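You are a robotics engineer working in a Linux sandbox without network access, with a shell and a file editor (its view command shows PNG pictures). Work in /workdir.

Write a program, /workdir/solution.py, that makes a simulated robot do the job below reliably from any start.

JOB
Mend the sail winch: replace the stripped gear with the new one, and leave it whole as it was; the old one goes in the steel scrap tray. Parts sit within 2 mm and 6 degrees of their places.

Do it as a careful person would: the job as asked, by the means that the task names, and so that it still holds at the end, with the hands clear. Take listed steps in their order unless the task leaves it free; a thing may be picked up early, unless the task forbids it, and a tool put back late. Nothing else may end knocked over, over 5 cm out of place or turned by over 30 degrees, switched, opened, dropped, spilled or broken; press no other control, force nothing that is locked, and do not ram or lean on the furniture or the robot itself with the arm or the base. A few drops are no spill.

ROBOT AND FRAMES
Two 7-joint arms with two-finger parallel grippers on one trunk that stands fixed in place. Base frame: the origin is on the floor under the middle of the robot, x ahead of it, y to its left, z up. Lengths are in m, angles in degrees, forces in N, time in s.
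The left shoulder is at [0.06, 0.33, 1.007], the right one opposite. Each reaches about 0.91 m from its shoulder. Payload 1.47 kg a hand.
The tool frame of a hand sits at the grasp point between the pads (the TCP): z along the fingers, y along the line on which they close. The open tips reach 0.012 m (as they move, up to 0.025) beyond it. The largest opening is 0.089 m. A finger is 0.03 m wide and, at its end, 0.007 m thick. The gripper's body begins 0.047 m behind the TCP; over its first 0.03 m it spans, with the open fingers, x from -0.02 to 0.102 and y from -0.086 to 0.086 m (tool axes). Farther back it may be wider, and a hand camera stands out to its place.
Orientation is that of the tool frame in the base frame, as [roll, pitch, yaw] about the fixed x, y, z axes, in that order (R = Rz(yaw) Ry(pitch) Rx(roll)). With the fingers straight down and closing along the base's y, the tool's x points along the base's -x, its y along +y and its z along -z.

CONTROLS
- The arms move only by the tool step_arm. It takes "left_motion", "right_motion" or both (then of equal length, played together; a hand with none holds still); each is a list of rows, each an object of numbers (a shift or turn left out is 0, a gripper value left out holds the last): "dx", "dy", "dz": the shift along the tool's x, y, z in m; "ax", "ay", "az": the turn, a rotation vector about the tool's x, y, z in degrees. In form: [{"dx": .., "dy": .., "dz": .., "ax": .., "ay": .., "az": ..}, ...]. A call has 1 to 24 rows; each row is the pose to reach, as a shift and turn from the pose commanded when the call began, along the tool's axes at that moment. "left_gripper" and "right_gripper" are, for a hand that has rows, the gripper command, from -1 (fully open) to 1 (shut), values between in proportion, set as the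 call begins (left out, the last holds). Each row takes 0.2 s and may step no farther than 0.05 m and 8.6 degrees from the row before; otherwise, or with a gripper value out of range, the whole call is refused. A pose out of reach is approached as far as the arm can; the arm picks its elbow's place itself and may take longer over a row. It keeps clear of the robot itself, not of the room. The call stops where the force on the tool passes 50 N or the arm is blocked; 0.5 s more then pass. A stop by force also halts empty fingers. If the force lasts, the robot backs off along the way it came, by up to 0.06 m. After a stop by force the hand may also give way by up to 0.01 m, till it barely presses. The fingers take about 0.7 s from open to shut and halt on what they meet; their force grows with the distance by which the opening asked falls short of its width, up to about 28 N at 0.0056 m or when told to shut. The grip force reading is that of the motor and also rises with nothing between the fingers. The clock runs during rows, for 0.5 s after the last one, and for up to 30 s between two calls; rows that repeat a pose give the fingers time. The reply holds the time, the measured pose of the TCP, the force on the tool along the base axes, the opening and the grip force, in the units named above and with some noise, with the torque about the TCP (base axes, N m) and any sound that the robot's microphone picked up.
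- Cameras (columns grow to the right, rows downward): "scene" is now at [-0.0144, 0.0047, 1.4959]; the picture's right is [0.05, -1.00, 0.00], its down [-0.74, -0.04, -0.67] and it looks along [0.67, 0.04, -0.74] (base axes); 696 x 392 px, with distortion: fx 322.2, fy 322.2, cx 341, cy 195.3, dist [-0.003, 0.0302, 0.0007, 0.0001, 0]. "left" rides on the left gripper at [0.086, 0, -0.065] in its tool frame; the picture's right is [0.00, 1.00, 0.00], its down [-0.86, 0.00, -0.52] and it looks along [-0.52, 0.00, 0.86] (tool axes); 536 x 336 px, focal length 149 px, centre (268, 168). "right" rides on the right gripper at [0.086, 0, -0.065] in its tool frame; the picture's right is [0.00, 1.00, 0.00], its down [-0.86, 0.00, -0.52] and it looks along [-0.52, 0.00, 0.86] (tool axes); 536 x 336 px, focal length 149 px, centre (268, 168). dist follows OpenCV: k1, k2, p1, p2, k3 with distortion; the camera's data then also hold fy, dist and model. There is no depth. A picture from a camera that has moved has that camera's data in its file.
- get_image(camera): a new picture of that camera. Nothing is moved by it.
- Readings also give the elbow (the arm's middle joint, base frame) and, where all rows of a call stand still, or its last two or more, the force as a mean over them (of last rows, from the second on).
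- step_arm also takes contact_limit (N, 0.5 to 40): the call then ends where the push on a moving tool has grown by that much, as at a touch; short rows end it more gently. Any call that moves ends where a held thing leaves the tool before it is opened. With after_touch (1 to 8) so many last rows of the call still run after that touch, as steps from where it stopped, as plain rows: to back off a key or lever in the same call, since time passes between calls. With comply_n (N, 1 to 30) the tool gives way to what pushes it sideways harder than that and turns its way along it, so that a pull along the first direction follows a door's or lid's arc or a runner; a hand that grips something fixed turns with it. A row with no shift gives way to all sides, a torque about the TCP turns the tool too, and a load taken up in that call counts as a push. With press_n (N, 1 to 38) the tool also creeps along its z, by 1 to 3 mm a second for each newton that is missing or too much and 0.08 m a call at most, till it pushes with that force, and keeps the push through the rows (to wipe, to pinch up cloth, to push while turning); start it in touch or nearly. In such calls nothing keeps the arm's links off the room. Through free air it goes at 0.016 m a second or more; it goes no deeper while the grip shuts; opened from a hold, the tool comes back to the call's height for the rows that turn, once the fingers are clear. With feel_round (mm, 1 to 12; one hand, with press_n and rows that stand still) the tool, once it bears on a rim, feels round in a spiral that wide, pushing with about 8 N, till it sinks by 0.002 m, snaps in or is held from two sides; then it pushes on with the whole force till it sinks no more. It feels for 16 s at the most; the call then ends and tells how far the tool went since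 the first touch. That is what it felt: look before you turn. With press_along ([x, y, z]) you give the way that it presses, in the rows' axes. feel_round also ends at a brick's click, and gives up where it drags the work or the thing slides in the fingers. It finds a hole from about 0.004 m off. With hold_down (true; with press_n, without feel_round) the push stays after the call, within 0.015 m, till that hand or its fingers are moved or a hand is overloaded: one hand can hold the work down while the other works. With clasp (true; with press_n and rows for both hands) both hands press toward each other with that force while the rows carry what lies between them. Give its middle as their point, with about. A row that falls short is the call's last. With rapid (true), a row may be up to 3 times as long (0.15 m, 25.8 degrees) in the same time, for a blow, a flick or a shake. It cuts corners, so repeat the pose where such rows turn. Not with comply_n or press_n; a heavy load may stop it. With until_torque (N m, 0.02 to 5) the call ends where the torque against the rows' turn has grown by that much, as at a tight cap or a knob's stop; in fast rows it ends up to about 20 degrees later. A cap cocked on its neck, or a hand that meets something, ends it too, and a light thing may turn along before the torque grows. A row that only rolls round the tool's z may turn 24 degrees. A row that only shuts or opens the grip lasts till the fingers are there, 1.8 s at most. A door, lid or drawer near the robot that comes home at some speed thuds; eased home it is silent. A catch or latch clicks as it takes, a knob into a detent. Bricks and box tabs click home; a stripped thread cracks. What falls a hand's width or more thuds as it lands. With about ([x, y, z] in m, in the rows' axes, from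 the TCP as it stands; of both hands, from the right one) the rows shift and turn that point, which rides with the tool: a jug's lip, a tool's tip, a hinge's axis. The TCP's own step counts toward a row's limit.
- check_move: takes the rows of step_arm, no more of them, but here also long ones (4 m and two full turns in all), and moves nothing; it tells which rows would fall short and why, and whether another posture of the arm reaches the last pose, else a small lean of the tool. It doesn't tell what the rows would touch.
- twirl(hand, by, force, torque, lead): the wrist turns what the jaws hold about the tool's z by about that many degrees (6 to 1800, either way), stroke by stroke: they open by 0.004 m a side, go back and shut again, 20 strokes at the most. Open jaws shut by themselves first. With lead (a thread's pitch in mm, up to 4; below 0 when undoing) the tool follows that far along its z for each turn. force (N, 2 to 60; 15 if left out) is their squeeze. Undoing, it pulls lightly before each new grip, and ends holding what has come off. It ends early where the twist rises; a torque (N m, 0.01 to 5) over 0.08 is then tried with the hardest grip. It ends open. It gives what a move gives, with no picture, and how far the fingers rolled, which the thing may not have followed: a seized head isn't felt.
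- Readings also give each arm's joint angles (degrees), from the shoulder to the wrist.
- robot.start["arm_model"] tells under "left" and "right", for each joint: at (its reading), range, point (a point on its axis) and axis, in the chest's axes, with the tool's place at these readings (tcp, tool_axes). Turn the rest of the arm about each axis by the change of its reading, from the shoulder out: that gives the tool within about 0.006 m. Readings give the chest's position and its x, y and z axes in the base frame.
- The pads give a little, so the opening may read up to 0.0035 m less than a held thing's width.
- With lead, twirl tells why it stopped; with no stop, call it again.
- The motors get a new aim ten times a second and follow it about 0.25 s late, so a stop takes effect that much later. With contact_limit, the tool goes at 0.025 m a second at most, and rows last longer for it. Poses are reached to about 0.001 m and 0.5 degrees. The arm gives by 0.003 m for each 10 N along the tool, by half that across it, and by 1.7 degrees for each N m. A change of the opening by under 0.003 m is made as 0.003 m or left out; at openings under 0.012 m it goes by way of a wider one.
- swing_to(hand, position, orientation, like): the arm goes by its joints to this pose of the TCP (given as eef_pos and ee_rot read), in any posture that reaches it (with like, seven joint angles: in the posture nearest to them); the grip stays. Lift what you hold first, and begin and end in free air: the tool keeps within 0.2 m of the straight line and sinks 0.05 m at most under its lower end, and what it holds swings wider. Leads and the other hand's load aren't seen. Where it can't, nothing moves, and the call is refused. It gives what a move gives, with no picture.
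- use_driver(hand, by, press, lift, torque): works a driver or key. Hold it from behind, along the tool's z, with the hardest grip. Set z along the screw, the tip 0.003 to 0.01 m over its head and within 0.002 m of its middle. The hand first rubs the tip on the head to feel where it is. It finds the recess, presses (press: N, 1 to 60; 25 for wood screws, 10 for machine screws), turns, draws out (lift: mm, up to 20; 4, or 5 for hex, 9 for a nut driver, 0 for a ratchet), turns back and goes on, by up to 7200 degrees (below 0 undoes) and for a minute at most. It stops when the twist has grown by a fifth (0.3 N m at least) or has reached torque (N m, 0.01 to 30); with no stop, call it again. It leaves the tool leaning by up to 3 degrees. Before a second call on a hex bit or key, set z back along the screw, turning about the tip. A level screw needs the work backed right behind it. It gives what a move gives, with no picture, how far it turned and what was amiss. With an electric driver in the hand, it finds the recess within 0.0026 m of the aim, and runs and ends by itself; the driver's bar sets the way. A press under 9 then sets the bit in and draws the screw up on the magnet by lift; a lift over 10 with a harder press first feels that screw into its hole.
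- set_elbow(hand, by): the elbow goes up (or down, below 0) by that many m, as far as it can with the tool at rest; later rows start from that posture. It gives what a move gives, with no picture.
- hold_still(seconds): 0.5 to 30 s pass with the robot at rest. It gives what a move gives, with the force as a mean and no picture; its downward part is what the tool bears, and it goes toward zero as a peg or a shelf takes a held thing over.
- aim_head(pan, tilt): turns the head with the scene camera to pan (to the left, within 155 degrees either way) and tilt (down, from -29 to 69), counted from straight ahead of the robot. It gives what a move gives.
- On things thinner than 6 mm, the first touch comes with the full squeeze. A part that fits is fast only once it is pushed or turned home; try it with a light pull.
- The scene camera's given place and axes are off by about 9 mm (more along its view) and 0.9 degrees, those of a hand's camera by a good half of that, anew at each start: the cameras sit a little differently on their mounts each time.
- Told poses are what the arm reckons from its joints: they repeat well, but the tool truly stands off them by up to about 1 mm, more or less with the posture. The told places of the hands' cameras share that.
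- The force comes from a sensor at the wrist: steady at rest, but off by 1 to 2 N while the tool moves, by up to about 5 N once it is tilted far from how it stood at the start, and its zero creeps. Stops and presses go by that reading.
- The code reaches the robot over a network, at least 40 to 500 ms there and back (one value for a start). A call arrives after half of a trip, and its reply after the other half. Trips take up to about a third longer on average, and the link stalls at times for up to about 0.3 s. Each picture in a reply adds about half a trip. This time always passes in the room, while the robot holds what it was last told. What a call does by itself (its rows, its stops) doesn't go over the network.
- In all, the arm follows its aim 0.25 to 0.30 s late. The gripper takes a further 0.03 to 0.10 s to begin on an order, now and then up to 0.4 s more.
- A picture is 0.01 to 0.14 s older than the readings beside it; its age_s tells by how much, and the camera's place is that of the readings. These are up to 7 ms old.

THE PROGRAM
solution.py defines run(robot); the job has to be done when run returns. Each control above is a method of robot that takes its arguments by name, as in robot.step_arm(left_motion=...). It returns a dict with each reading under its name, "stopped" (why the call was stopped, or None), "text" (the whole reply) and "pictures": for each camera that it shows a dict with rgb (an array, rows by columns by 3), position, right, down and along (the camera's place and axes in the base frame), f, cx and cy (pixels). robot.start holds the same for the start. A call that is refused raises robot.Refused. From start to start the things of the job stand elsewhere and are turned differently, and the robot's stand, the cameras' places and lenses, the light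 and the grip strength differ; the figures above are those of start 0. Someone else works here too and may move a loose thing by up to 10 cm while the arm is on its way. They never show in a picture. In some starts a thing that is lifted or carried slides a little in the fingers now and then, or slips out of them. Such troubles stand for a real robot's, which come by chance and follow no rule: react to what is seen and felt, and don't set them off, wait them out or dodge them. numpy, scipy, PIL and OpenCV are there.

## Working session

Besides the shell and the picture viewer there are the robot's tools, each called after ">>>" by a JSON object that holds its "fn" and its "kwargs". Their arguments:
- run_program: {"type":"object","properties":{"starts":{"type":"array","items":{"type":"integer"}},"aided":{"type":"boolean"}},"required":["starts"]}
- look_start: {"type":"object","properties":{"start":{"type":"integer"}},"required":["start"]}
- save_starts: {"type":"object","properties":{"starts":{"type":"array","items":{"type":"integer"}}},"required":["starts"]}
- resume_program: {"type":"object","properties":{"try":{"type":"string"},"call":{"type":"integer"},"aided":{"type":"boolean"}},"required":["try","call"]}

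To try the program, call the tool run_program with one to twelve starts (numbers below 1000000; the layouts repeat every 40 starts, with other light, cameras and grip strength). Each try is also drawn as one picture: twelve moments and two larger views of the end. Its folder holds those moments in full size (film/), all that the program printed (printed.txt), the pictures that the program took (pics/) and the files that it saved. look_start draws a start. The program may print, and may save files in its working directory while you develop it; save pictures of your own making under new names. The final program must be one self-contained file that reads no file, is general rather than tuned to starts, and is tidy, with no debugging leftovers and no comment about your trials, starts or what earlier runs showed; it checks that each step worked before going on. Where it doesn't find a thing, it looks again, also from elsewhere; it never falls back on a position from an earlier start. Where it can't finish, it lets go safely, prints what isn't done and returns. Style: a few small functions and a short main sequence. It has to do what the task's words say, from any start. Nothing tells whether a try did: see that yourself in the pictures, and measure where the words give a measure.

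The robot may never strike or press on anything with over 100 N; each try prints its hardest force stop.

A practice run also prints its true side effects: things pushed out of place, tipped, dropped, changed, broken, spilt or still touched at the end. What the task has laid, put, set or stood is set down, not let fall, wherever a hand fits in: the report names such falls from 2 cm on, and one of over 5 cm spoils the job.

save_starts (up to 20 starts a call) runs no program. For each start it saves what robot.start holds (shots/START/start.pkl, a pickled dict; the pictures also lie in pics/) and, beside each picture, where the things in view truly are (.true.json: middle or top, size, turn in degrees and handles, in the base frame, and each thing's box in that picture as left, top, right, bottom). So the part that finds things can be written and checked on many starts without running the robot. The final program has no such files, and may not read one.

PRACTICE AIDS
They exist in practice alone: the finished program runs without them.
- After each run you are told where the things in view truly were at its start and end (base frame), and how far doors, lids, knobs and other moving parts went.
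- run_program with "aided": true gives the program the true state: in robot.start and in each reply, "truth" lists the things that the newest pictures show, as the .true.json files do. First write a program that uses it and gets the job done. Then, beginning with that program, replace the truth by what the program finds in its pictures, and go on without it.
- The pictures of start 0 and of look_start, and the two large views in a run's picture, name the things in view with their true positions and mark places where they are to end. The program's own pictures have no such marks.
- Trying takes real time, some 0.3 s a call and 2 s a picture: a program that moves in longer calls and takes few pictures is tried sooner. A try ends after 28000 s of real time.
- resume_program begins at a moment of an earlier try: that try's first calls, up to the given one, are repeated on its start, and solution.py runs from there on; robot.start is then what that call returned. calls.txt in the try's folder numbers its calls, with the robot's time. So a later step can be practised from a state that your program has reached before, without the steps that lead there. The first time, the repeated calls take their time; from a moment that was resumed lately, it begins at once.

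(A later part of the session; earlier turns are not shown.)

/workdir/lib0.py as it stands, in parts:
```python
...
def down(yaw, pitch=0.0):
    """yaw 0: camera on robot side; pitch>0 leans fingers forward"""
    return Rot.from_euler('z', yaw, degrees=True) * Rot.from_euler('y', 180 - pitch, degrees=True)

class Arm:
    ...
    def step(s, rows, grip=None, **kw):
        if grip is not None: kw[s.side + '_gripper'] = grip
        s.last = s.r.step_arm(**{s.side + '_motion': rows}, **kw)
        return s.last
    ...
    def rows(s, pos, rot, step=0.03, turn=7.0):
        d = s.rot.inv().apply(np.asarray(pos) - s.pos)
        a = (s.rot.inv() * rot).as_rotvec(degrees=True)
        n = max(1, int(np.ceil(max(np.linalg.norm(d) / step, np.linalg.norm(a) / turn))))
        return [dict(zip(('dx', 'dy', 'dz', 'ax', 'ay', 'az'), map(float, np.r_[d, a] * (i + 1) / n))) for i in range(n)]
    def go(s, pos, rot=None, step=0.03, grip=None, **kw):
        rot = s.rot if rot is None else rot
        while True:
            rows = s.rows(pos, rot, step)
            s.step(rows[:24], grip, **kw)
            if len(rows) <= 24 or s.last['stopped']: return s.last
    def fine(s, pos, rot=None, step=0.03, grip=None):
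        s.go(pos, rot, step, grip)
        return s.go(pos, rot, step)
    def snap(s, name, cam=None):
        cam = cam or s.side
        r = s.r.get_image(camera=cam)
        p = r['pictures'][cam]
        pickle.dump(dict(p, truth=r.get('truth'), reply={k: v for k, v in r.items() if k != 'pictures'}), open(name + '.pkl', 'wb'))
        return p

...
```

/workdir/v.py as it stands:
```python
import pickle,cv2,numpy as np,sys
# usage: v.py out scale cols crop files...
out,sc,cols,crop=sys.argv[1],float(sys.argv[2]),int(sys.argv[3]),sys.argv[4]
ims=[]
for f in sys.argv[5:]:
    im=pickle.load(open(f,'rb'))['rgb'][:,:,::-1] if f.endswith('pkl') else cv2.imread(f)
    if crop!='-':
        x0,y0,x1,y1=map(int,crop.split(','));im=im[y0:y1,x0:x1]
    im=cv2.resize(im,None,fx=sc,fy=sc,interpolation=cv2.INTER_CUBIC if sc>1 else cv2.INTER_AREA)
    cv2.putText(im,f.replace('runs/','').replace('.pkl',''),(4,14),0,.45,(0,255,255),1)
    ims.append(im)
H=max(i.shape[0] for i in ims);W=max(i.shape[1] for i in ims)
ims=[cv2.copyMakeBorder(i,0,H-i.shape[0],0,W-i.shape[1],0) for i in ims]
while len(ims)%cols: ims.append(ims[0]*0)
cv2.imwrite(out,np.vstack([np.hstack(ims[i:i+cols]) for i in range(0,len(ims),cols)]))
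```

```bash
cd /workdir; R=runs/005_start0; sed 's/\["right joints.*//' $R/printed.txt | grep -v "^    {" | cut -c1-170; grep -E "drum|cover" $R/printed.txt | head -6;  python3 v.py m.png 1.0 3 - $R/b{0,1,2,3,5,6,7,8,9}.pkl $R/c{0,1,3}.pkl; python3 v.py z.png 3 2 130,0,410,230 $R/c{2,4,5,6}.pkl
```

```text
above: t=7.9 p=[0.6553, -0.0095, 0.8988] r=[-179.9, -0.1, 90.3] F=[-0.1, 0.1, 0.0] T=[-0.02, -0.02, 0.0] w=0.0888 g=0.1 stop=None 
g-1: t=9.4 p=[0.6553, -0.0095, 0.8986] r=[-179.8, -0.1, 90.3] F=[0.2, -0.3, 0.1] T=[0.05, 0.03, 0.0] w=0.0888 g=0.0 stop=None 
g-0.5: t=11.3 p=[0.6553, -0.0096, 0.8986] r=[-179.8, -0.1, 90.3] F=[0.2, -0.1, 0.3] T=[0.03, 0.04, 0.01] w=0.0669 g=0.1 stop=None 
g0: t=13.3 p=[0.6553, -0.0095, 0.8986] r=[-179.8, -0.1, 90.3] F=[0.0, -0.3, 0.3] T=[0.05, 0.02, 0.01] w=0.0447 g=0.1 stop=None 
g0.25: t=15.3 p=[0.6553, -0.0095, 0.8986] r=[-179.8, -0.1, 90.3] F=[-0.1, -0.1, 0.1] T=[0.02, -0.01, 0.01] w=0.0327 g=0.1 stop=None 
g0.5: t=17.3 p=[0.6553, -0.0095, 0.8986] r=[-179.8, -0.1, 90.3] F=[-0.1, -0.1, -0.1] T=[0.01, -0.01, 0.0] w=0.0219 g=0.0 stop=None 
g0.75: t=19.2 p=[0.6553, -0.0095, 0.8986] r=[-179.8, -0.1, 90.3] F=[0.0, -0.2, 0.1] T=[0.03, 0.0, 0.0] w=0.0108 g=0.0 stop=None 
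g1: t=21.2 p=[0.6553, -0.0096, 0.8986] r=[-179.8, -0.1, 90.3] F=[0.0, -0.3, 0.1] T=[0.04, 0.01, 0.01] w=0.0 g=22.6 stop=None 
pre: t=25.8 p=[0.6552, -0.0083, 0.8347] r=[-179.7, 0.0, 89.8] F=[0.2, -0.4, 0.0] T=[0.05, 0.01, 0.0] w=0.0579 g=0.0 stop=None 
grip: t=28.0 p=[0.6553, -0.0083, 0.835] r=[-179.8, 0.0, 89.8] F=[0.0, -0.4, -0.1] T=[0.06, -0.02, 0.0] w=0.0381 g=28.1 stop=None 
pull: t=29.5 p=[0.6553, -0.0083, 0.835] r=[-179.7, 0.0, 89.8] F=[1.2, 0.4, -4.6] T=[0.05, -0.02, 0.0] w=0.0381 g=27.9 stop=None 
pull: t=30.8 p=[0.6553, -0.0083, 0.835] r=[-179.7, 0.0, 89.8] F=[1.9, 0.4, -9.7] T=[0.11, 0.02, 0.0] w=0.0381 g=27.7 stop=None 
pull: t=32.1 p=[0.6553, -0.0083, 0.835] r=[-179.7, 0.0, 89.8] F=[1.7, 1.0, -14.3] T=[0.07, -0.06, 0.0] w=0.0381 g=27.6 stop=None 
pull: t=33.5 p=[0.6556, -0.0083, 0.843] r=[180.0, -0.3, 89.8] F=[0.3, -0.1, -0.1] T=[0.01, 0.04, 0.0] w=0.0375 g=26.6 stop=None 
pull: t=34.8 p=[0.6554, -0.0084, 0.845] r=[-179.9, -0.3, 89.8] F=[0.3, 0.1, -0.3] T=[-0.01, 0.04, 0.0] w=0.0375 g=27.1 stop=None 
pull: t=36.1 p=[0.6553, -0.0091, 0.8469] r=[-179.9, -0.3, 89.8] F=[0.1, 0.1, -0.2] T=[-0.01, 0.03, -0.01] w=0.0375 g=26.7 stop=None 
pull: t=37.5 p=[0.6555, -0.0094, 0.8487] r=[-179.9, -0.3, 89.8] F=[0.3, 0.0, 0.0] T=[0.01, 0.04, 0.01] w=0.0375 g=26.7 stop=None 
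pull: t=38.7 p=[0.6553, -0.0091, 0.8509] r=[-179.9, -0.3, 89.8] F=[0.1, -0.1, -0.1] T=[0.01, 0.01, 0.0] w=0.0375 g=26.3 stop=None 
down: t=45.2 p=[0.5654, 0.0217, 0.7649] r=[-179.9, -0.3, 89.8] F=[0.3, -0.2, 0.4] T=[0.03, 0.02, 0.0] w=0.0375 g=26.9 stop=stopped in row 1 (right hand): the force on the
rel: t=47.1 p=[0.5654, 0.0217, 0.7649] r=[-179.9, -0.3, 89.8] F=[0.2, -0.1, 0.1] T=[0.0, 0.05, 0.0] w=0.0576 g=0.0 stop=None 
pre: t=55.1 p=[0.655, -0.03, 0.8128] r=[179.8, -0.2, 90.0] F=[0.4, 0.1, 0.0] T=[-0.02, 0.06, 0.01] w=0.0576 g=0.0 stop=None 
grip: t=57.3 p=[0.6553, -0.0301, 0.8127] r=[179.8, -0.2, 90.0] F=[0.4, 0.3, 0.0] T=[-0.03, 0.05, 0.0] w=0.036 g=27.7 stop=None 
pull: t=58.8 p=[0.6553, -0.0301, 0.8127] r=[179.8, -0.2, 90.0] F=[1.3, 0.7, -4.5] T=[0.01, -0.01, 0.0] w=0.036 g=27.8 stop=None 
pull: t=60.1 p=[0.6553, -0.0301, 0.8127] r=[179.8, -0.2, 90.0] F=[2.9, 1.2, -8.1] T=[0.06, -0.01, 0.0] w=0.036 g=28.2 stop=None 
pull: t=61.4 p=[0.6553, -0.0301, 0.8127] r=[179.8, -0.2, 90.0] F=[4.1, 2.2, -10.9] T=[0.06, -0.12, 0.0] w=0.036 g=27.9 stop=None 
pull: t=62.7 p=[0.6552, -0.0301, 0.8205] r=[179.8, -0.3, 90.0] F=[0.3, -0.1, -0.1] T=[0.02, 0.05, 0.0] w=0.036 g=28.1 stop=None 
pull: t=64.0 p=[0.6553, -0.03, 0.8228] r=[179.8, -0.3, 90.0] F=[0.3, -0.1, -0.3] T=[0.02, 0.04, 0.0] w=0.036 g=27.6 stop=None 
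pull: t=65.2 p=[0.6554, -0.0298, 0.8245] r=[179.8, -0.3, 90.0] F=[0.2, 0.1, -0.3] T=[-0.02, 0.02, -0.01] w=0.036 g=27.9 stop=None 
pull: t=66.5 p=[0.6552, -0.0299, 0.8263] r=[179.8, -0.3, 90.0] F=[0.5, -0.1, -0.5] T=[0.02, 0.07, 0.0] w=0.036 g=28.1 stop=None 
pull: t=67.9 p=[0.6554, -0.03, 0.8285] r=[179.8, -0.3, 90.0] F=[0.3, -0.2, -0.5] T=[0.03, 0.04, -0.02] w=0.036 g=27.7 stop=None 
down: t=75.1 p=[0.5658, -0.0899, 0.7668] r=[179.8, -0.2, 90.0] F=[0.2, -0.1, 0.5] T=[-0.03, 0.04, 0.01] w=0.036 g=27.7 stop=stopped in row 1 (right hand): the force on th
rel: t=76.8 p=[0.5647, -0.0897, 0.7665] r=[179.8, -0.2, 90.0] F=[0.3, -0.1, 0.2] T=[0.03, 0.05, 0.0] w=0.0579 g=0.0 stop=None 
    {'name': 'gear cover', 'centre': [0.655, -0.03, 0.798], 'size': [0.074, 0.036, 0.024], 'yaw': -90.0, 'tilt': 0, 'foot_top_z': [0.786, 0.81]}
    {'name': 'winch drum', 'centre': [0.655, -0.009, 0.864], 'size': [0.038, 0.038, 0.015], 'yaw': -98.0, 'tilt': 0, 'foot_top_z': [0.857, 0.872]}
    {'name': 'gear cover', 'centre': [0.655, -0.03, 0.798], 'size': [0.074, 0.036, 0.024], 'yaw': -90.0, 'tilt': 0, 'foot_top_z': [0.786, 0.81]}
    {'name': 'winch drum', 'centre': [0.565, 0.021, 0.747], 'size': [0.038, 0.038, 0.015], 'yaw': -99.0, 'tilt': 0, 'foot_top_z': [0.74, 0.755]}
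    {'name': 'gear cover', 'centre': [0.655, -0.03, 0.854], 'size': [0.074, 0.036, 0.024], 'yaw': -90.0, 'tilt': 0, 'foot_top_z': [0.842, 0.867]}
    {'name': 'winch drum', 'centre': [0.565, 0.021, 0.747], 'size': [0.038, 0.038, 0.015], 'yaw': -99.0, 'tilt': 0, 'foot_top_z': [0.74, 0.755]}
```

View /workdir/m.png

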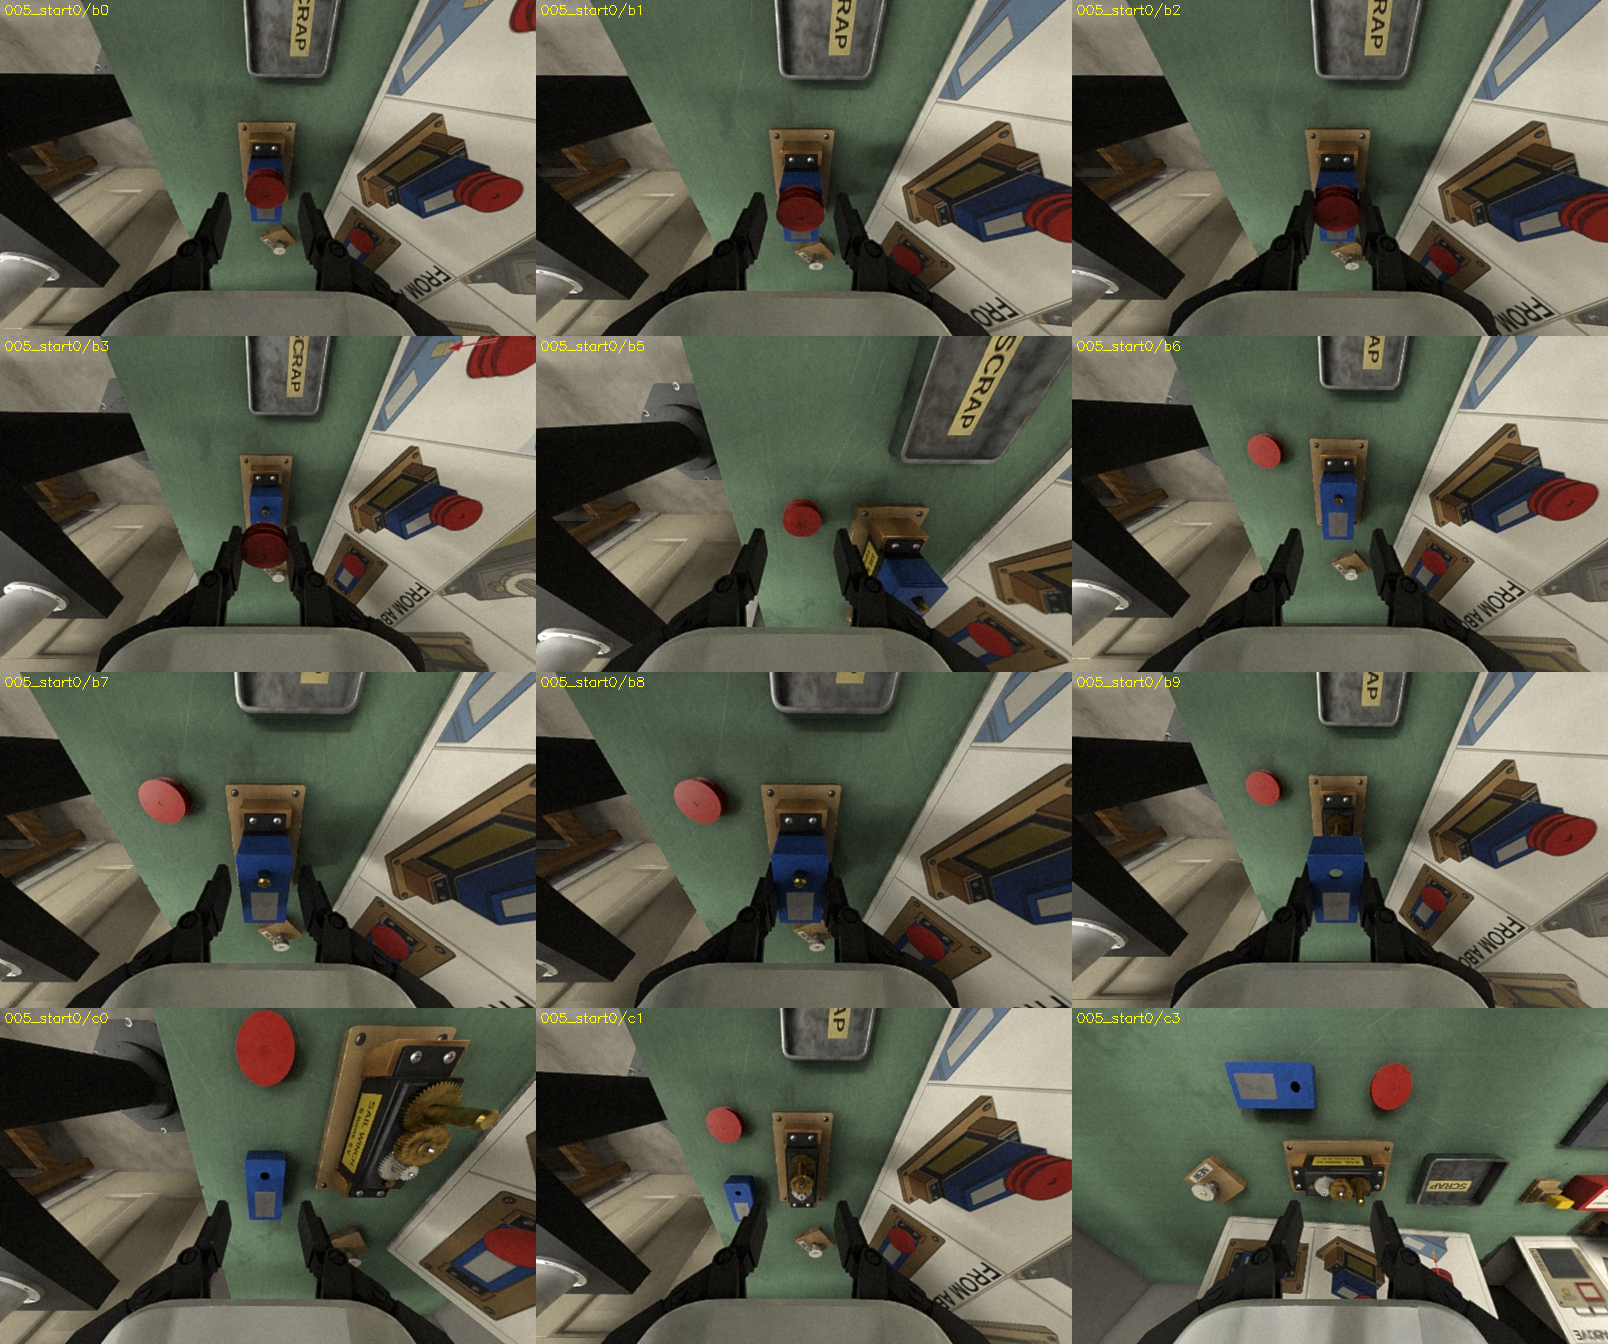

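View /workdir/z.png

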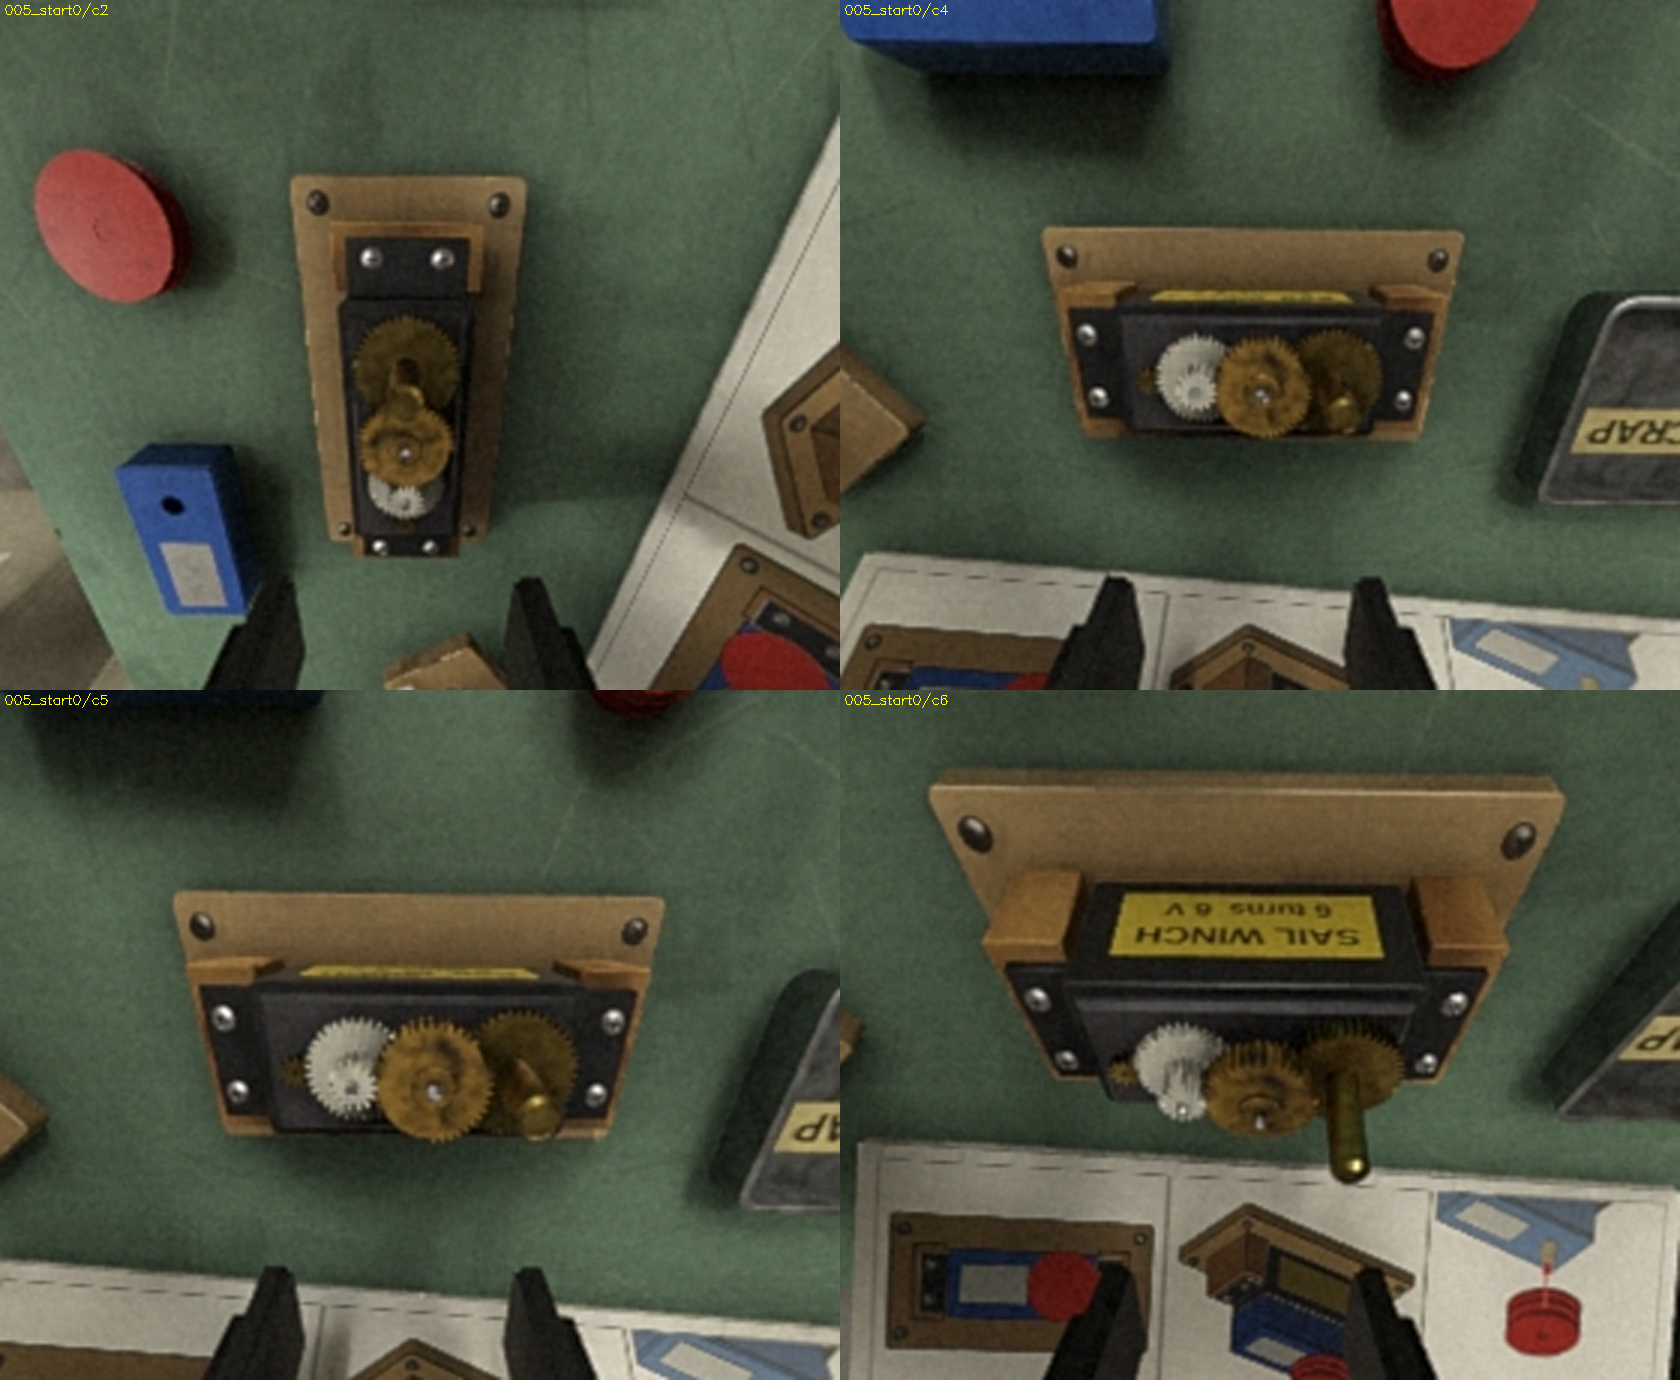

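```bash
cd /workdir; cat >> lib0.py <<'E'
def G(w): return float(1 - 2 * w / 0.089)
def show(s, tag):
    l = s.last; d = s.side
    ex = [x for x in l['text'].split('\n') if not x.startswith(('left_', 'right_', 'time', 'chest', 'head','right joints','left joints','stopped in row'))]
    print(f"{tag}: t={l['time']} p={l[d+'_eef_pos']} r={l[d+'_ee_rot']} F={l[d+'_ft_force']} T={l[d+'_torque']} w={l[d+'_gripper_width']} g={l[d+'_finger_force']}", (l['stopped'] or '')[-200:][:0]+('STOP' if l['stopped'] else ''), ex or '')
Arm.show = show
def T(a,*names):
    r=a.r.get_image(camera=a.side)
    for t in r['truth']:
        if t['name'] in names: print('   ',t['name'],t.get('centre'),t.get('yaw'),t.get('tilt'),t.get('foot_top_z'))
E
cat > e3.py <<'E'
def run(robot):
    a = Arm(robot, 'right')
    a.go([0.66,-0.03,0.88], down(-90))
    p=np.array([0.58,-0.20])
    a.go([*p,0.86], down(-90))
    for w in (0.089,0.06,0.045,0.037,0.03,0.022,0.0):
        a.go([*p,0.772], down(-90), grip=G(w)); a.step([{}]*2)
        a.go([*p,0.745], down(-90), contact_limit=2); a.show(f'tip {w}')
    a.go([*p,0.87], down(-90), grip=G(0.034))
    g=np.array([0.655,-0.027])
    a.go([*g,0.86], down(-90)); a.snap('d0')
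    a.fine([*g,0.83], down(-90)); a.snap('d1')
    a.go([*g,0.80], down(-90), contact_limit=2); a.show('beside gear'); a.snap('d2')
    a.go([*g,0.83], down(-90)); a.step([{}]*2,grip=G(0.0255))
    a.go([*g,0.80], down(-90), contact_limit=2); a.show('beside gear narrow')
    a.step([{'dz':-0.001}]*2); a.show('up')
    a.step([{}]*3, grip=1); a.show('grip'); a.snap('d3')
    for i in range(8):
        a.step([{'dz':-0.002}]*3); a.show('pull')
    a.go(a.pos+[0,0,0.03]); a.snap('d4'); T(a,'stripped gear')
    a.go([0.675,0.13,0.86]); a.snap('d5')
    a.go([0.675,0.13,0.785]);
    a.go([0.675,0.13,0.76], contact_limit=2); a.show('tray'); T(a,'stripped gear')
    a.step([{}]*3, grip=G(0.035)); a.go([0.675,0.13,0.86]); a.snap('d6'); T(a,'stripped gear')
    a.fine([0.655,-0.07,0.86]); a.snap('d7')
    a.go([0.655+0.04, -0.03, 0.86], down(0,30)); a.snap('d8')
    a.go([0.655+0.02, -0.03, 0.86], down(0,45)); a.snap('d9')
    a.go([0.66,-0.03,0.88], down(-90))
E
cat lib0.py e3.py > solution.py
```

```text
(no output)
```

>>> {"fn": "resume_program", "kwargs": {"try": "runs/005_start0", "call": 92, "aided": true}}

```text
start 0: the program ran to its end; ended at 179 s after 65 calls; force stops 3, the hardest at 72 N; side effects: none; picture: runs/006_start0/film.png
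truly, at the start (base frame, m): new gear middle [0.68, -0.199, 0.767], turned -56.0 degrees; gear cover middle [0.655, -0.03, 0.798], turned -90.0 degrees; winch drum middle [0.655, -0.009, 0.818], turned -90.0 degrees; steel scrap tray top [0.675, 0.13, 0.744], turned -90.0 degrees; battery hatch middle [0.582, 0.309, 0.751], turned -90.0 degrees; steel scrap tray middle [0.675, 0.13, 0.75], turned -90.0 degrees; crystal holder middle [0.695, 0.267, 0.761], turned -90.0 degrees; crystal block middle [0.695, 0.267, 0.748], turned -90.0 degrees; radio module middle [0.69, 0.335, 0.754], turned -90.0 degrees
truly, at the end (base frame, m): new gear middle [0.68, -0.199, 0.767], turned -56.0 degrees; gear cover middle [0.565, -0.09, 0.752], turned -90.0 degrees; winch drum middle [0.565, 0.021, 0.747], turned -99.0 degrees; stripped gear middle [0.655, -0.027, 0.796], turned -90.0 degrees; steel scrap tray top [0.675, 0.13, 0.744], turned -90.0 degrees; leaflet middle [0.868, -0.011, 0.873], turned -96.0 degrees; steel scrap tray middle [0.675, 0.13, 0.75], turned -90.0 degrees; peg block middle [0.68, -0.199, 0.755], turned -56.0 degrees; crystal holder middle [0.695, 0.267, 0.761], turned -90.0 degrees; crystal block middle [0.695, 0.267, 0.748], turned -90.0 degrees; battery hatch middle [0.582, 0.309, 0.751], turned -90.0 degrees; radio module middle [0.69, 0.335, 0.754], turned -90.0 degrees
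t=117.4 p=[0.5798, -0.1995, 0.7639] r=[180.0, -0.1, 90.0] F=[0.2, 0.1, 0.7] T=[-0.02, 0.03, 0.0] w=0.0444 g=0.1 STOP 
tip 0.037: t=120.8 p=[0.5807, -0.1995, 0.7651] r=[179.9, 0.4, 90.0] F=[-0.1, -0.2, 0.2] T=[0.03, -0.02, 0.01] w=0.0363 g=0.0 STOP 
tip 0.03: t=124.2 p=[0.5793, -0.2, 0.7654] r=[180.0, -0.1, 90.0] F=[0.0, 0.3, 0.6] T=[-0.03, 0.02, 0.0] w=0.0297 g=0.0 STOP 
tip 0.022: t=128.1 p=[0.5805, -0.1999, 0.7656] r=[180.0, -0.1, 90.0] F=[-0.1, 0.3, 0.3] T=[-0.01, -0.03, 0.01] w=0.0216 g=0.2 STOP 
tip 0.0: t=131.9 p=[0.5798, -0.1999, 0.7648] r=[180.0, -0.1, 90.0] F=[0.4, -0.1, -0.1] T=[0.02, 0.06, 0.01] w=0.0 g=22.4 STOP 
beside gear: t=140.0 p=[0.6552, -0.0265, 0.81] r=[-180.0, 0.0, 89.9] F=[1.5, 0.5, -0.1] T=[-0.02, 0.1, 0.05] w=0.0348 g=3.1 STOP 
beside gear narrow: t=144.7 p=[0.655, -0.0274, 0.8143] r=[-180.0, 0.0, 90.2] F=[1.1, 0.0, 0.3] T=[0.03, -0.02, 0.0] w=0.0261 g=0.6 STOP 
up: t=145.8 p=[0.6547, -0.0275, 0.8152] r=[-179.9, 0.0, 90.3] F=[0.0, 0.1, -0.1] T=[-0.01, -0.01, 0.01] w=0.0255 g=0.1  
grip: t=147.3 p=[0.6553, -0.0273, 0.8156] r=[-180.0, 0.0, 90.2] F=[3.0, 0.4, -0.2] T=[0.05, -0.24, -0.06] w=0.0237 g=27.8  
pull: t=148.8 p=[0.6553, -0.0273, 0.8156] r=[179.9, 0.1, 90.2] F=[4.8, 1.0, -2.2] T=[0.02, 0.16, 0.02] w=0.0237 g=28.4  
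pull: t=150.1 p=[0.6553, -0.0273, 0.8157] r=[-180.0, 0.1, 90.2] F=[6.5, 2.3, -4.9] T=[-0.02, 0.1, -0.02] w=0.0237 g=28.1  
pull: t=151.4 p=[0.6553, -0.0273, 0.8157] r=[180.0, 0.2, 90.1] F=[9.6, 3.6, -10.2] T=[0.0, -0.29, -0.15] w=0.0237 g=27.8  
pull: t=152.7 p=[0.6553, -0.0273, 0.8158] r=[180.0, 0.2, 90.1] F=[9.6, 4.0, -11.3] T=[-0.04, -0.6, -0.09] w=0.0237 g=27.9  
pull: t=154.0 p=[0.6553, -0.0273, 0.8159] r=[-179.9, 0.3, 90.1] F=[11.4, 4.9, -12.3] T=[-0.15, 0.12, -0.09] w=0.0231 g=27.5  
pull: t=155.3 p=[0.6553, -0.0273, 0.816] r=[-179.9, 0.4, 90.0] F=[12.6, 5.3, -15.4] T=[-0.08, -0.15, -0.14] w=0.0231 g=27.8  
pull: t=156.6 p=[0.6553, -0.0273, 0.8161] r=[-179.9, 0.4, 90.0] F=[14.4, 6.3, -18.2] T=[-0.14, -0.21, -0.1] w=0.0231 g=27.8  
pull: t=157.9 p=[0.6553, -0.0273, 0.8161] r=[-179.8, 0.5, 90.0] F=[16.8, 7.5, -20.6] T=[-0.17, 0.1, -0.22] w=0.0231 g=27.2  
    stripped gear [0.655, -0.027, 0.796] -90.0 0 [0.789, 0.803]
tray: t=163.1 p=[0.6566, -0.0245, 0.8171] r=[-176.2, 7.2, 89.7] F=[-2.2, -0.8, 1.4] T=[-0.09, -0.29, 0.13] w=0.0237 g=27.9 STOP ['stops so far: 3, the hardest at 72 N']
    stripped gear [0.655, -0.027, 0.796] -90.0 0 [0.789, 0.803]
    stripped gear [0.655, -0.027, 0.796] -90.0 0 [0.789, 0.803]
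```

```bash
cd /workdir; R=runs/006_start0; head -4 $R/printed.txt; python3 v.py z.png 3 3 180,90,360,270 $R/d{1,2,3,4,8,9}.pkl
```

```text
tip 0.089: t=109.6 p=[0.5804, -0.1997, 0.7526] r=[179.9, -0.1, 89.8] F=[0.8, -0.1, 0.5] T=[-0.02, 0.08, 0.01] w=0.0888 g=0.5 STOP 
tip 0.06: t=113.5 p=[0.5807, -0.2007, 0.7614] r=[-180.0, -0.1, 90.3] F=[0.0, -0.3, 1.1] T=[0.0, -0.01, 0.0] w=0.06 g=0.1 STOP 
tip 0.045: t=117.4 p=[0.5798, -0.1995, 0.7639] r=[180.0, -0.1, 90.0] F=[0.2, 0.1, 0.7] T=[-0.02, 0.03, 0.0] w=0.0444 g=0.1 STOP 
tip 0.037: t=120.8 p=[0.5807, -0.1995, 0.7651] r=[179.9, 0.4, 90.0] F=[-0.1, -0.2, 0.2] T=[0.03, -0.02, 0.01] w=0.0363 g=0.0 STOP 
```

View /workdir/z.png

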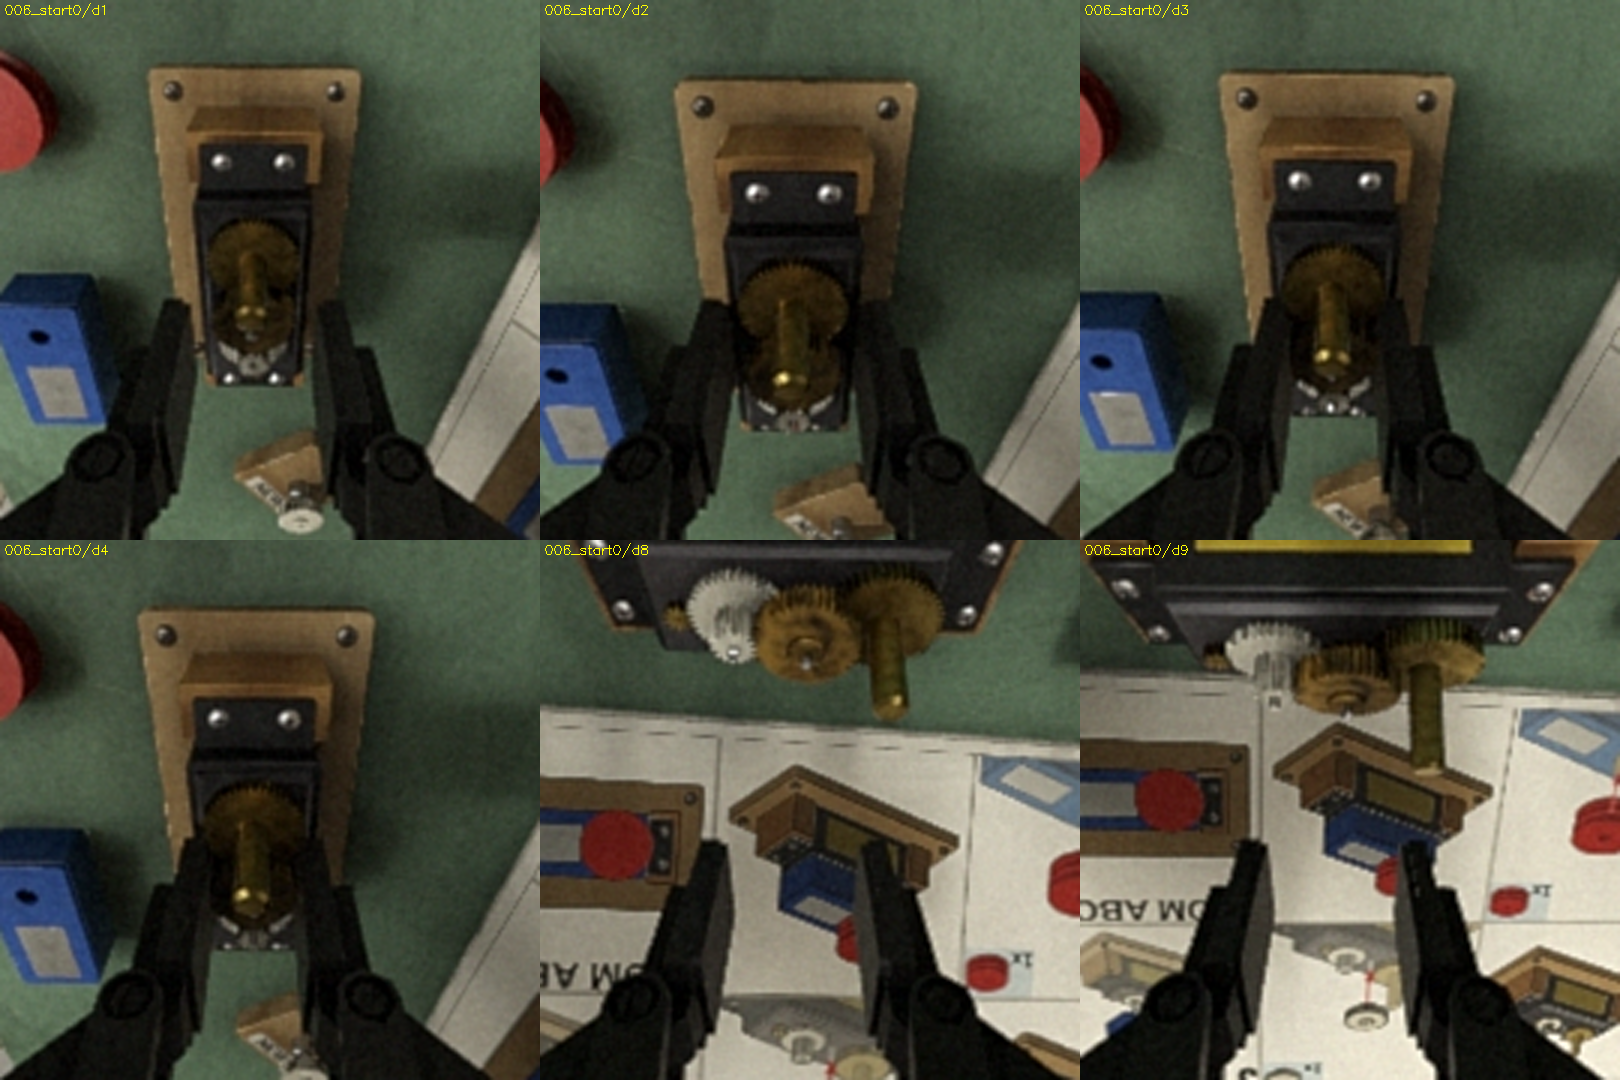

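```bash
cd /workdir; cat >> lib0.py <<'E'
def settle(s,pos,rot=None,n=4,tol=0.0003):
    rot = s.rot if rot is None else rot
    s.go(pos,rot)
    for i in range(n):
        if np.abs(s.pos-pos).max()<tol: break
        s.step(s.rows(pos,rot)*2)
    return i
Arm.settle=settle
E
cat > e4.py <<'E'
def run(robot):
    a = Arm(robot, 'right')
    a.go([0.66,-0.03,0.88], down(-90))
    a.go([0.66,-0.03,0.88], down(-180))
    a.go([0.66,-0.03,0.88], down(-270), grip=G(0.018)); a.show('turned'); print(a.last['right_joint angles'])
    a.settle(np.array([0.655,0.011,0.84])); a.go([0.655,0.011,0.80],contact_limit=2); a.show('brass top')
    a.go([0.655,0.011,0.87]); a.step([{}]*2,grip=1); a.go([0.655,-0.009,0.87]); a.go([0.655,-0.009,0.82],contact_limit=2); a.show('shaft top')
    a.go([0.655,-0.009,0.87]); a.go([0.655,-0.036,0.87]);  a.go([0.655,-0.036,0.82],contact_limit=2); a.show('pin top')
    a.go([0.655,-0.036,0.86]);a.step([{}]*2,grip=G(0.034))
    g=np.array([0.655,-0.027])
    a.go([*g,0.86]); a.snap('d0')
    print(a.settle(np.array([*g,0.8215]),down(-270))); a.show('pre'); a.snap('d1')
    a.step([{}]*3, grip=1); a.show('grip'); a.snap('d2')
    for i in range(10):
        a.step([{'dz':-0.002}]*3); a.show('pull')
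        if np.linalg.norm(a.force)>15: return
    a.go(a.pos+[0,0,0.02]); a.snap('d3'); T(a,'stripped gear')
    a.go([0.675,0.13,0.87]); a.snap('d4')
    a.go([0.675,0.13,0.785]);
    a.go([0.675,0.13,0.76], contact_limit=2); a.show('tray'); T(a,'stripped gear')
    a.step([{}]*3, grip=G(0.035)); a.go([0.675,0.13,0.86]); a.snap('d5'); T(a,'stripped gear')
    a.fine([0.655,0.02,0.86]); a.snap('d6')
    a.go([0.68,-0.199,0.86]); a.go([0.68,-0.199,0.81],down(-270+34)); a.snap('d7')
    print(a.settle(np.array([0.68,-0.199,0.8215-0.029]),down(-270+34))); a.show('pre'); a.snap('d8')
    a.step([{}]*3, grip=1); a.show('grip'); a.snap('d9')
    for i in range(8):
        a.step([{'dz':-0.002}]*3); a.show('pull')
        if np.linalg.norm(a.force)>15: return
    a.go([0.68,-0.199,0.87]); a.snap('e0'); T(a,'new gear','peg block')
    a.go([*g,0.87],down(-270)); a.settle(np.array([*g,0.855]),down(-270)); a.snap('e1'); a.show('hover'); T(a,'new gear')
E
cat lib0.py e4.py > solution.py
```

```text
(no output)
```

>>> {"fn": "resume_program", "kwargs": {"try": "runs/005_start0", "call": 92, "aided": true}}

```text
start 0: the program ran to its end; ended at 189 s after 76 calls; force stops 0; side effects: sw gear is still touched; picture: runs/007_start0/film.png
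truly, at the start (base frame, m): new gear middle [0.68, -0.199, 0.767], turned -56.0 degrees; gear cover middle [0.655, -0.03, 0.798], turned -90.0 degrees; winch drum middle [0.655, -0.009, 0.818], turned -90.0 degrees; steel scrap tray top [0.675, 0.13, 0.744], turned -90.0 degrees; battery hatch middle [0.582, 0.309, 0.751], turned -90.0 degrees; steel scrap tray middle [0.675, 0.13, 0.75], turned -90.0 degrees; crystal holder middle [0.695, 0.267, 0.761], turned -90.0 degrees; crystal block middle [0.695, 0.267, 0.748], turned -90.0 degrees; radio module middle [0.69, 0.335, 0.754], turned -90.0 degrees
truly, at the end (base frame, m): new gear middle [0.655, -0.028, 0.83], turned -90.0 degrees; gear cover middle [0.565, -0.09, 0.752], turned -90.0 degrees; winch drum middle [0.565, 0.021, 0.747], turned -99.0 degrees; stripped gear middle [0.662, 0.06, 0.747], turned -90.0 degrees; steel scrap tray top [0.675, 0.13, 0.744], turned -90.0 degrees; steel scrap tray middle [0.675, 0.13, 0.75], turned -90.0 degrees; peg block middle [0.679, -0.2, 0.755], turned -56.0 degrees; leaflet middle [0.868, -0.011, 0.873], turned -96.0 degrees; crystal holder middle [0.695, 0.267, 0.761], turned -90.0 degrees; crystal block middle [0.695, 0.267, 0.748], turned -90.0 degrees; battery hatch middle [0.582, 0.309, 0.751], turned -90.0 degrees; radio module middle [0.69, 0.335, 0.754], turned -90.0 degrees
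, 0.0, -0.2] T=[0.01, 0.02, 0.0] w=0.0228 g=27.9  
pull: t=145.7 p=[0.6551, -0.0269, 0.8352] r=[-180.0, 0.0, -89.9] F=[0.3, -0.1, -0.2] T=[0.02, 0.04, 0.0] w=0.0228 g=27.9  
pull: t=146.9 p=[0.6552, -0.0271, 0.8374] r=[-180.0, 0.0, -89.9] F=[0.3, 0.0, -0.2] T=[0.02, 0.05, 0.0] w=0.0228 g=28.0  
pull: t=148.2 p=[0.6548, -0.027, 0.8392] r=[-180.0, 0.0, -89.9] F=[0.0, 0.1, -0.1] T=[0.0, 0.0, 0.0] w=0.0228 g=28.5  
pull: t=149.5 p=[0.655, -0.0268, 0.8415] r=[179.9, 0.0, -89.9] F=[0.1, 0.1, -0.2] T=[-0.01, 0.01, 0.01] w=0.0228 g=28.0  
    stripped gear [0.654, -0.027, 0.836] -90.0 0 [0.829, 0.844]
tray: t=155.8 p=[0.6625, 0.0604, 0.8551] r=[-179.8, -0.1, -89.9] F=[-0.1, -0.1, -0.1] T=[0.03, -0.01, 0.01] w=0.0228 g=27.8  ['right hand out of reach, approached as far as the arm can: row 1 (row 1: the arm is stretched; short by 0.017 m and 0.0 degrees)']
    stripped gear [0.663, 0.06, 0.83] -90.0 0 [0.823, 0.837]
    stripped gear [0.662, 0.06, 0.747] -90.0 0 [0.74, 0.754]
0
pre: t=166.7 p=[0.6799, -0.1991, 0.7926] r=[180.0, -0.1, -55.9] F=[0.1, -0.1, 0.4] T=[0.02, 0.0, 0.0] w=0.0348 g=0.0  
grip: t=168.5 p=[0.6793, -0.1987, 0.7921] r=[180.0, 0.0, -55.9] F=[-0.3, -0.1, 0.2] T=[0.03, -0.05, 0.01] w=0.0228 g=27.5  
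pull: t=170.1 p=[0.6794, -0.1987, 0.7944] r=[180.0, -0.1, -55.9] F=[0.1, 0.2, -0.1] T=[-0.02, 0.01, 0.01] w=0.0228 g=27.9  
pull: t=171.3 p=[0.6794, -0.199, 0.796] r=[180.0, -0.1, -55.9] F=[-0.1, 0.2, 0.0] T=[-0.02, -0.02, -0.01] w=0.0228 g=27.5  
pull: t=172.6 p=[0.6793, -0.1987, 0.798] r=[180.0, 0.0, -55.9] F=[0.1, -0.2, 0.0] T=[0.03, 0.02, 0.0] w=0.0228 g=28.4  
pull: t=173.9 p=[0.6792, -0.1988, 0.7999] r=[180.0, 0.0, -55.9] F=[0.0, -0.1, 0.0] T=[0.03, 0.0, 0.01] w=0.0228 g=27.3  
pull: t=175.2 p=[0.6795, -0.1988, 0.8019] r=[180.0, 0.0, -55.9] F=[0.0, 0.2, 0.0] T=[-0.02, 0.01, 0.0] w=0.0228 g=27.4  
pull: t=176.5 p=[0.6793, -0.1988, 0.8039] r=[180.0, 0.0, -55.9] F=[0.0, -0.1, -0.3] T=[0.02, -0.01, 0.02] w=0.0228 g=28.1  
pull: t=177.8 p=[0.6794, -0.1987, 0.806] r=[180.0, -0.1, -55.9] F=[0.1, 0.0, -0.1] T=[0.0, 0.01, 0.01] w=0.0228 g=28.2  
pull: t=179.1 p=[0.6793, -0.1987, 0.808] r=[180.0, -0.1, -55.9] F=[-0.1, -0.1, -0.1] T=[0.01, -0.02, 0.0] w=0.0228 g=27.4  
    new gear [0.68, -0.2, 0.845] -56.0 0 [0.838, 0.852]
    peg block [0.679, -0.2, 0.755] -56.0 0 [0.74, 0.77]
hover: t=188.2 p=[0.6552, -0.0265, 0.8543] r=[-180.0, 0.0, -90.1] F=[-0.2, 0.0, 0.0] T=[0.01, -0.03, 0.01] w=0.0228 g=28.3  
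    new gear [0.655, -0.028, 0.83] -90.0 0 [0.822, 0.837]
```

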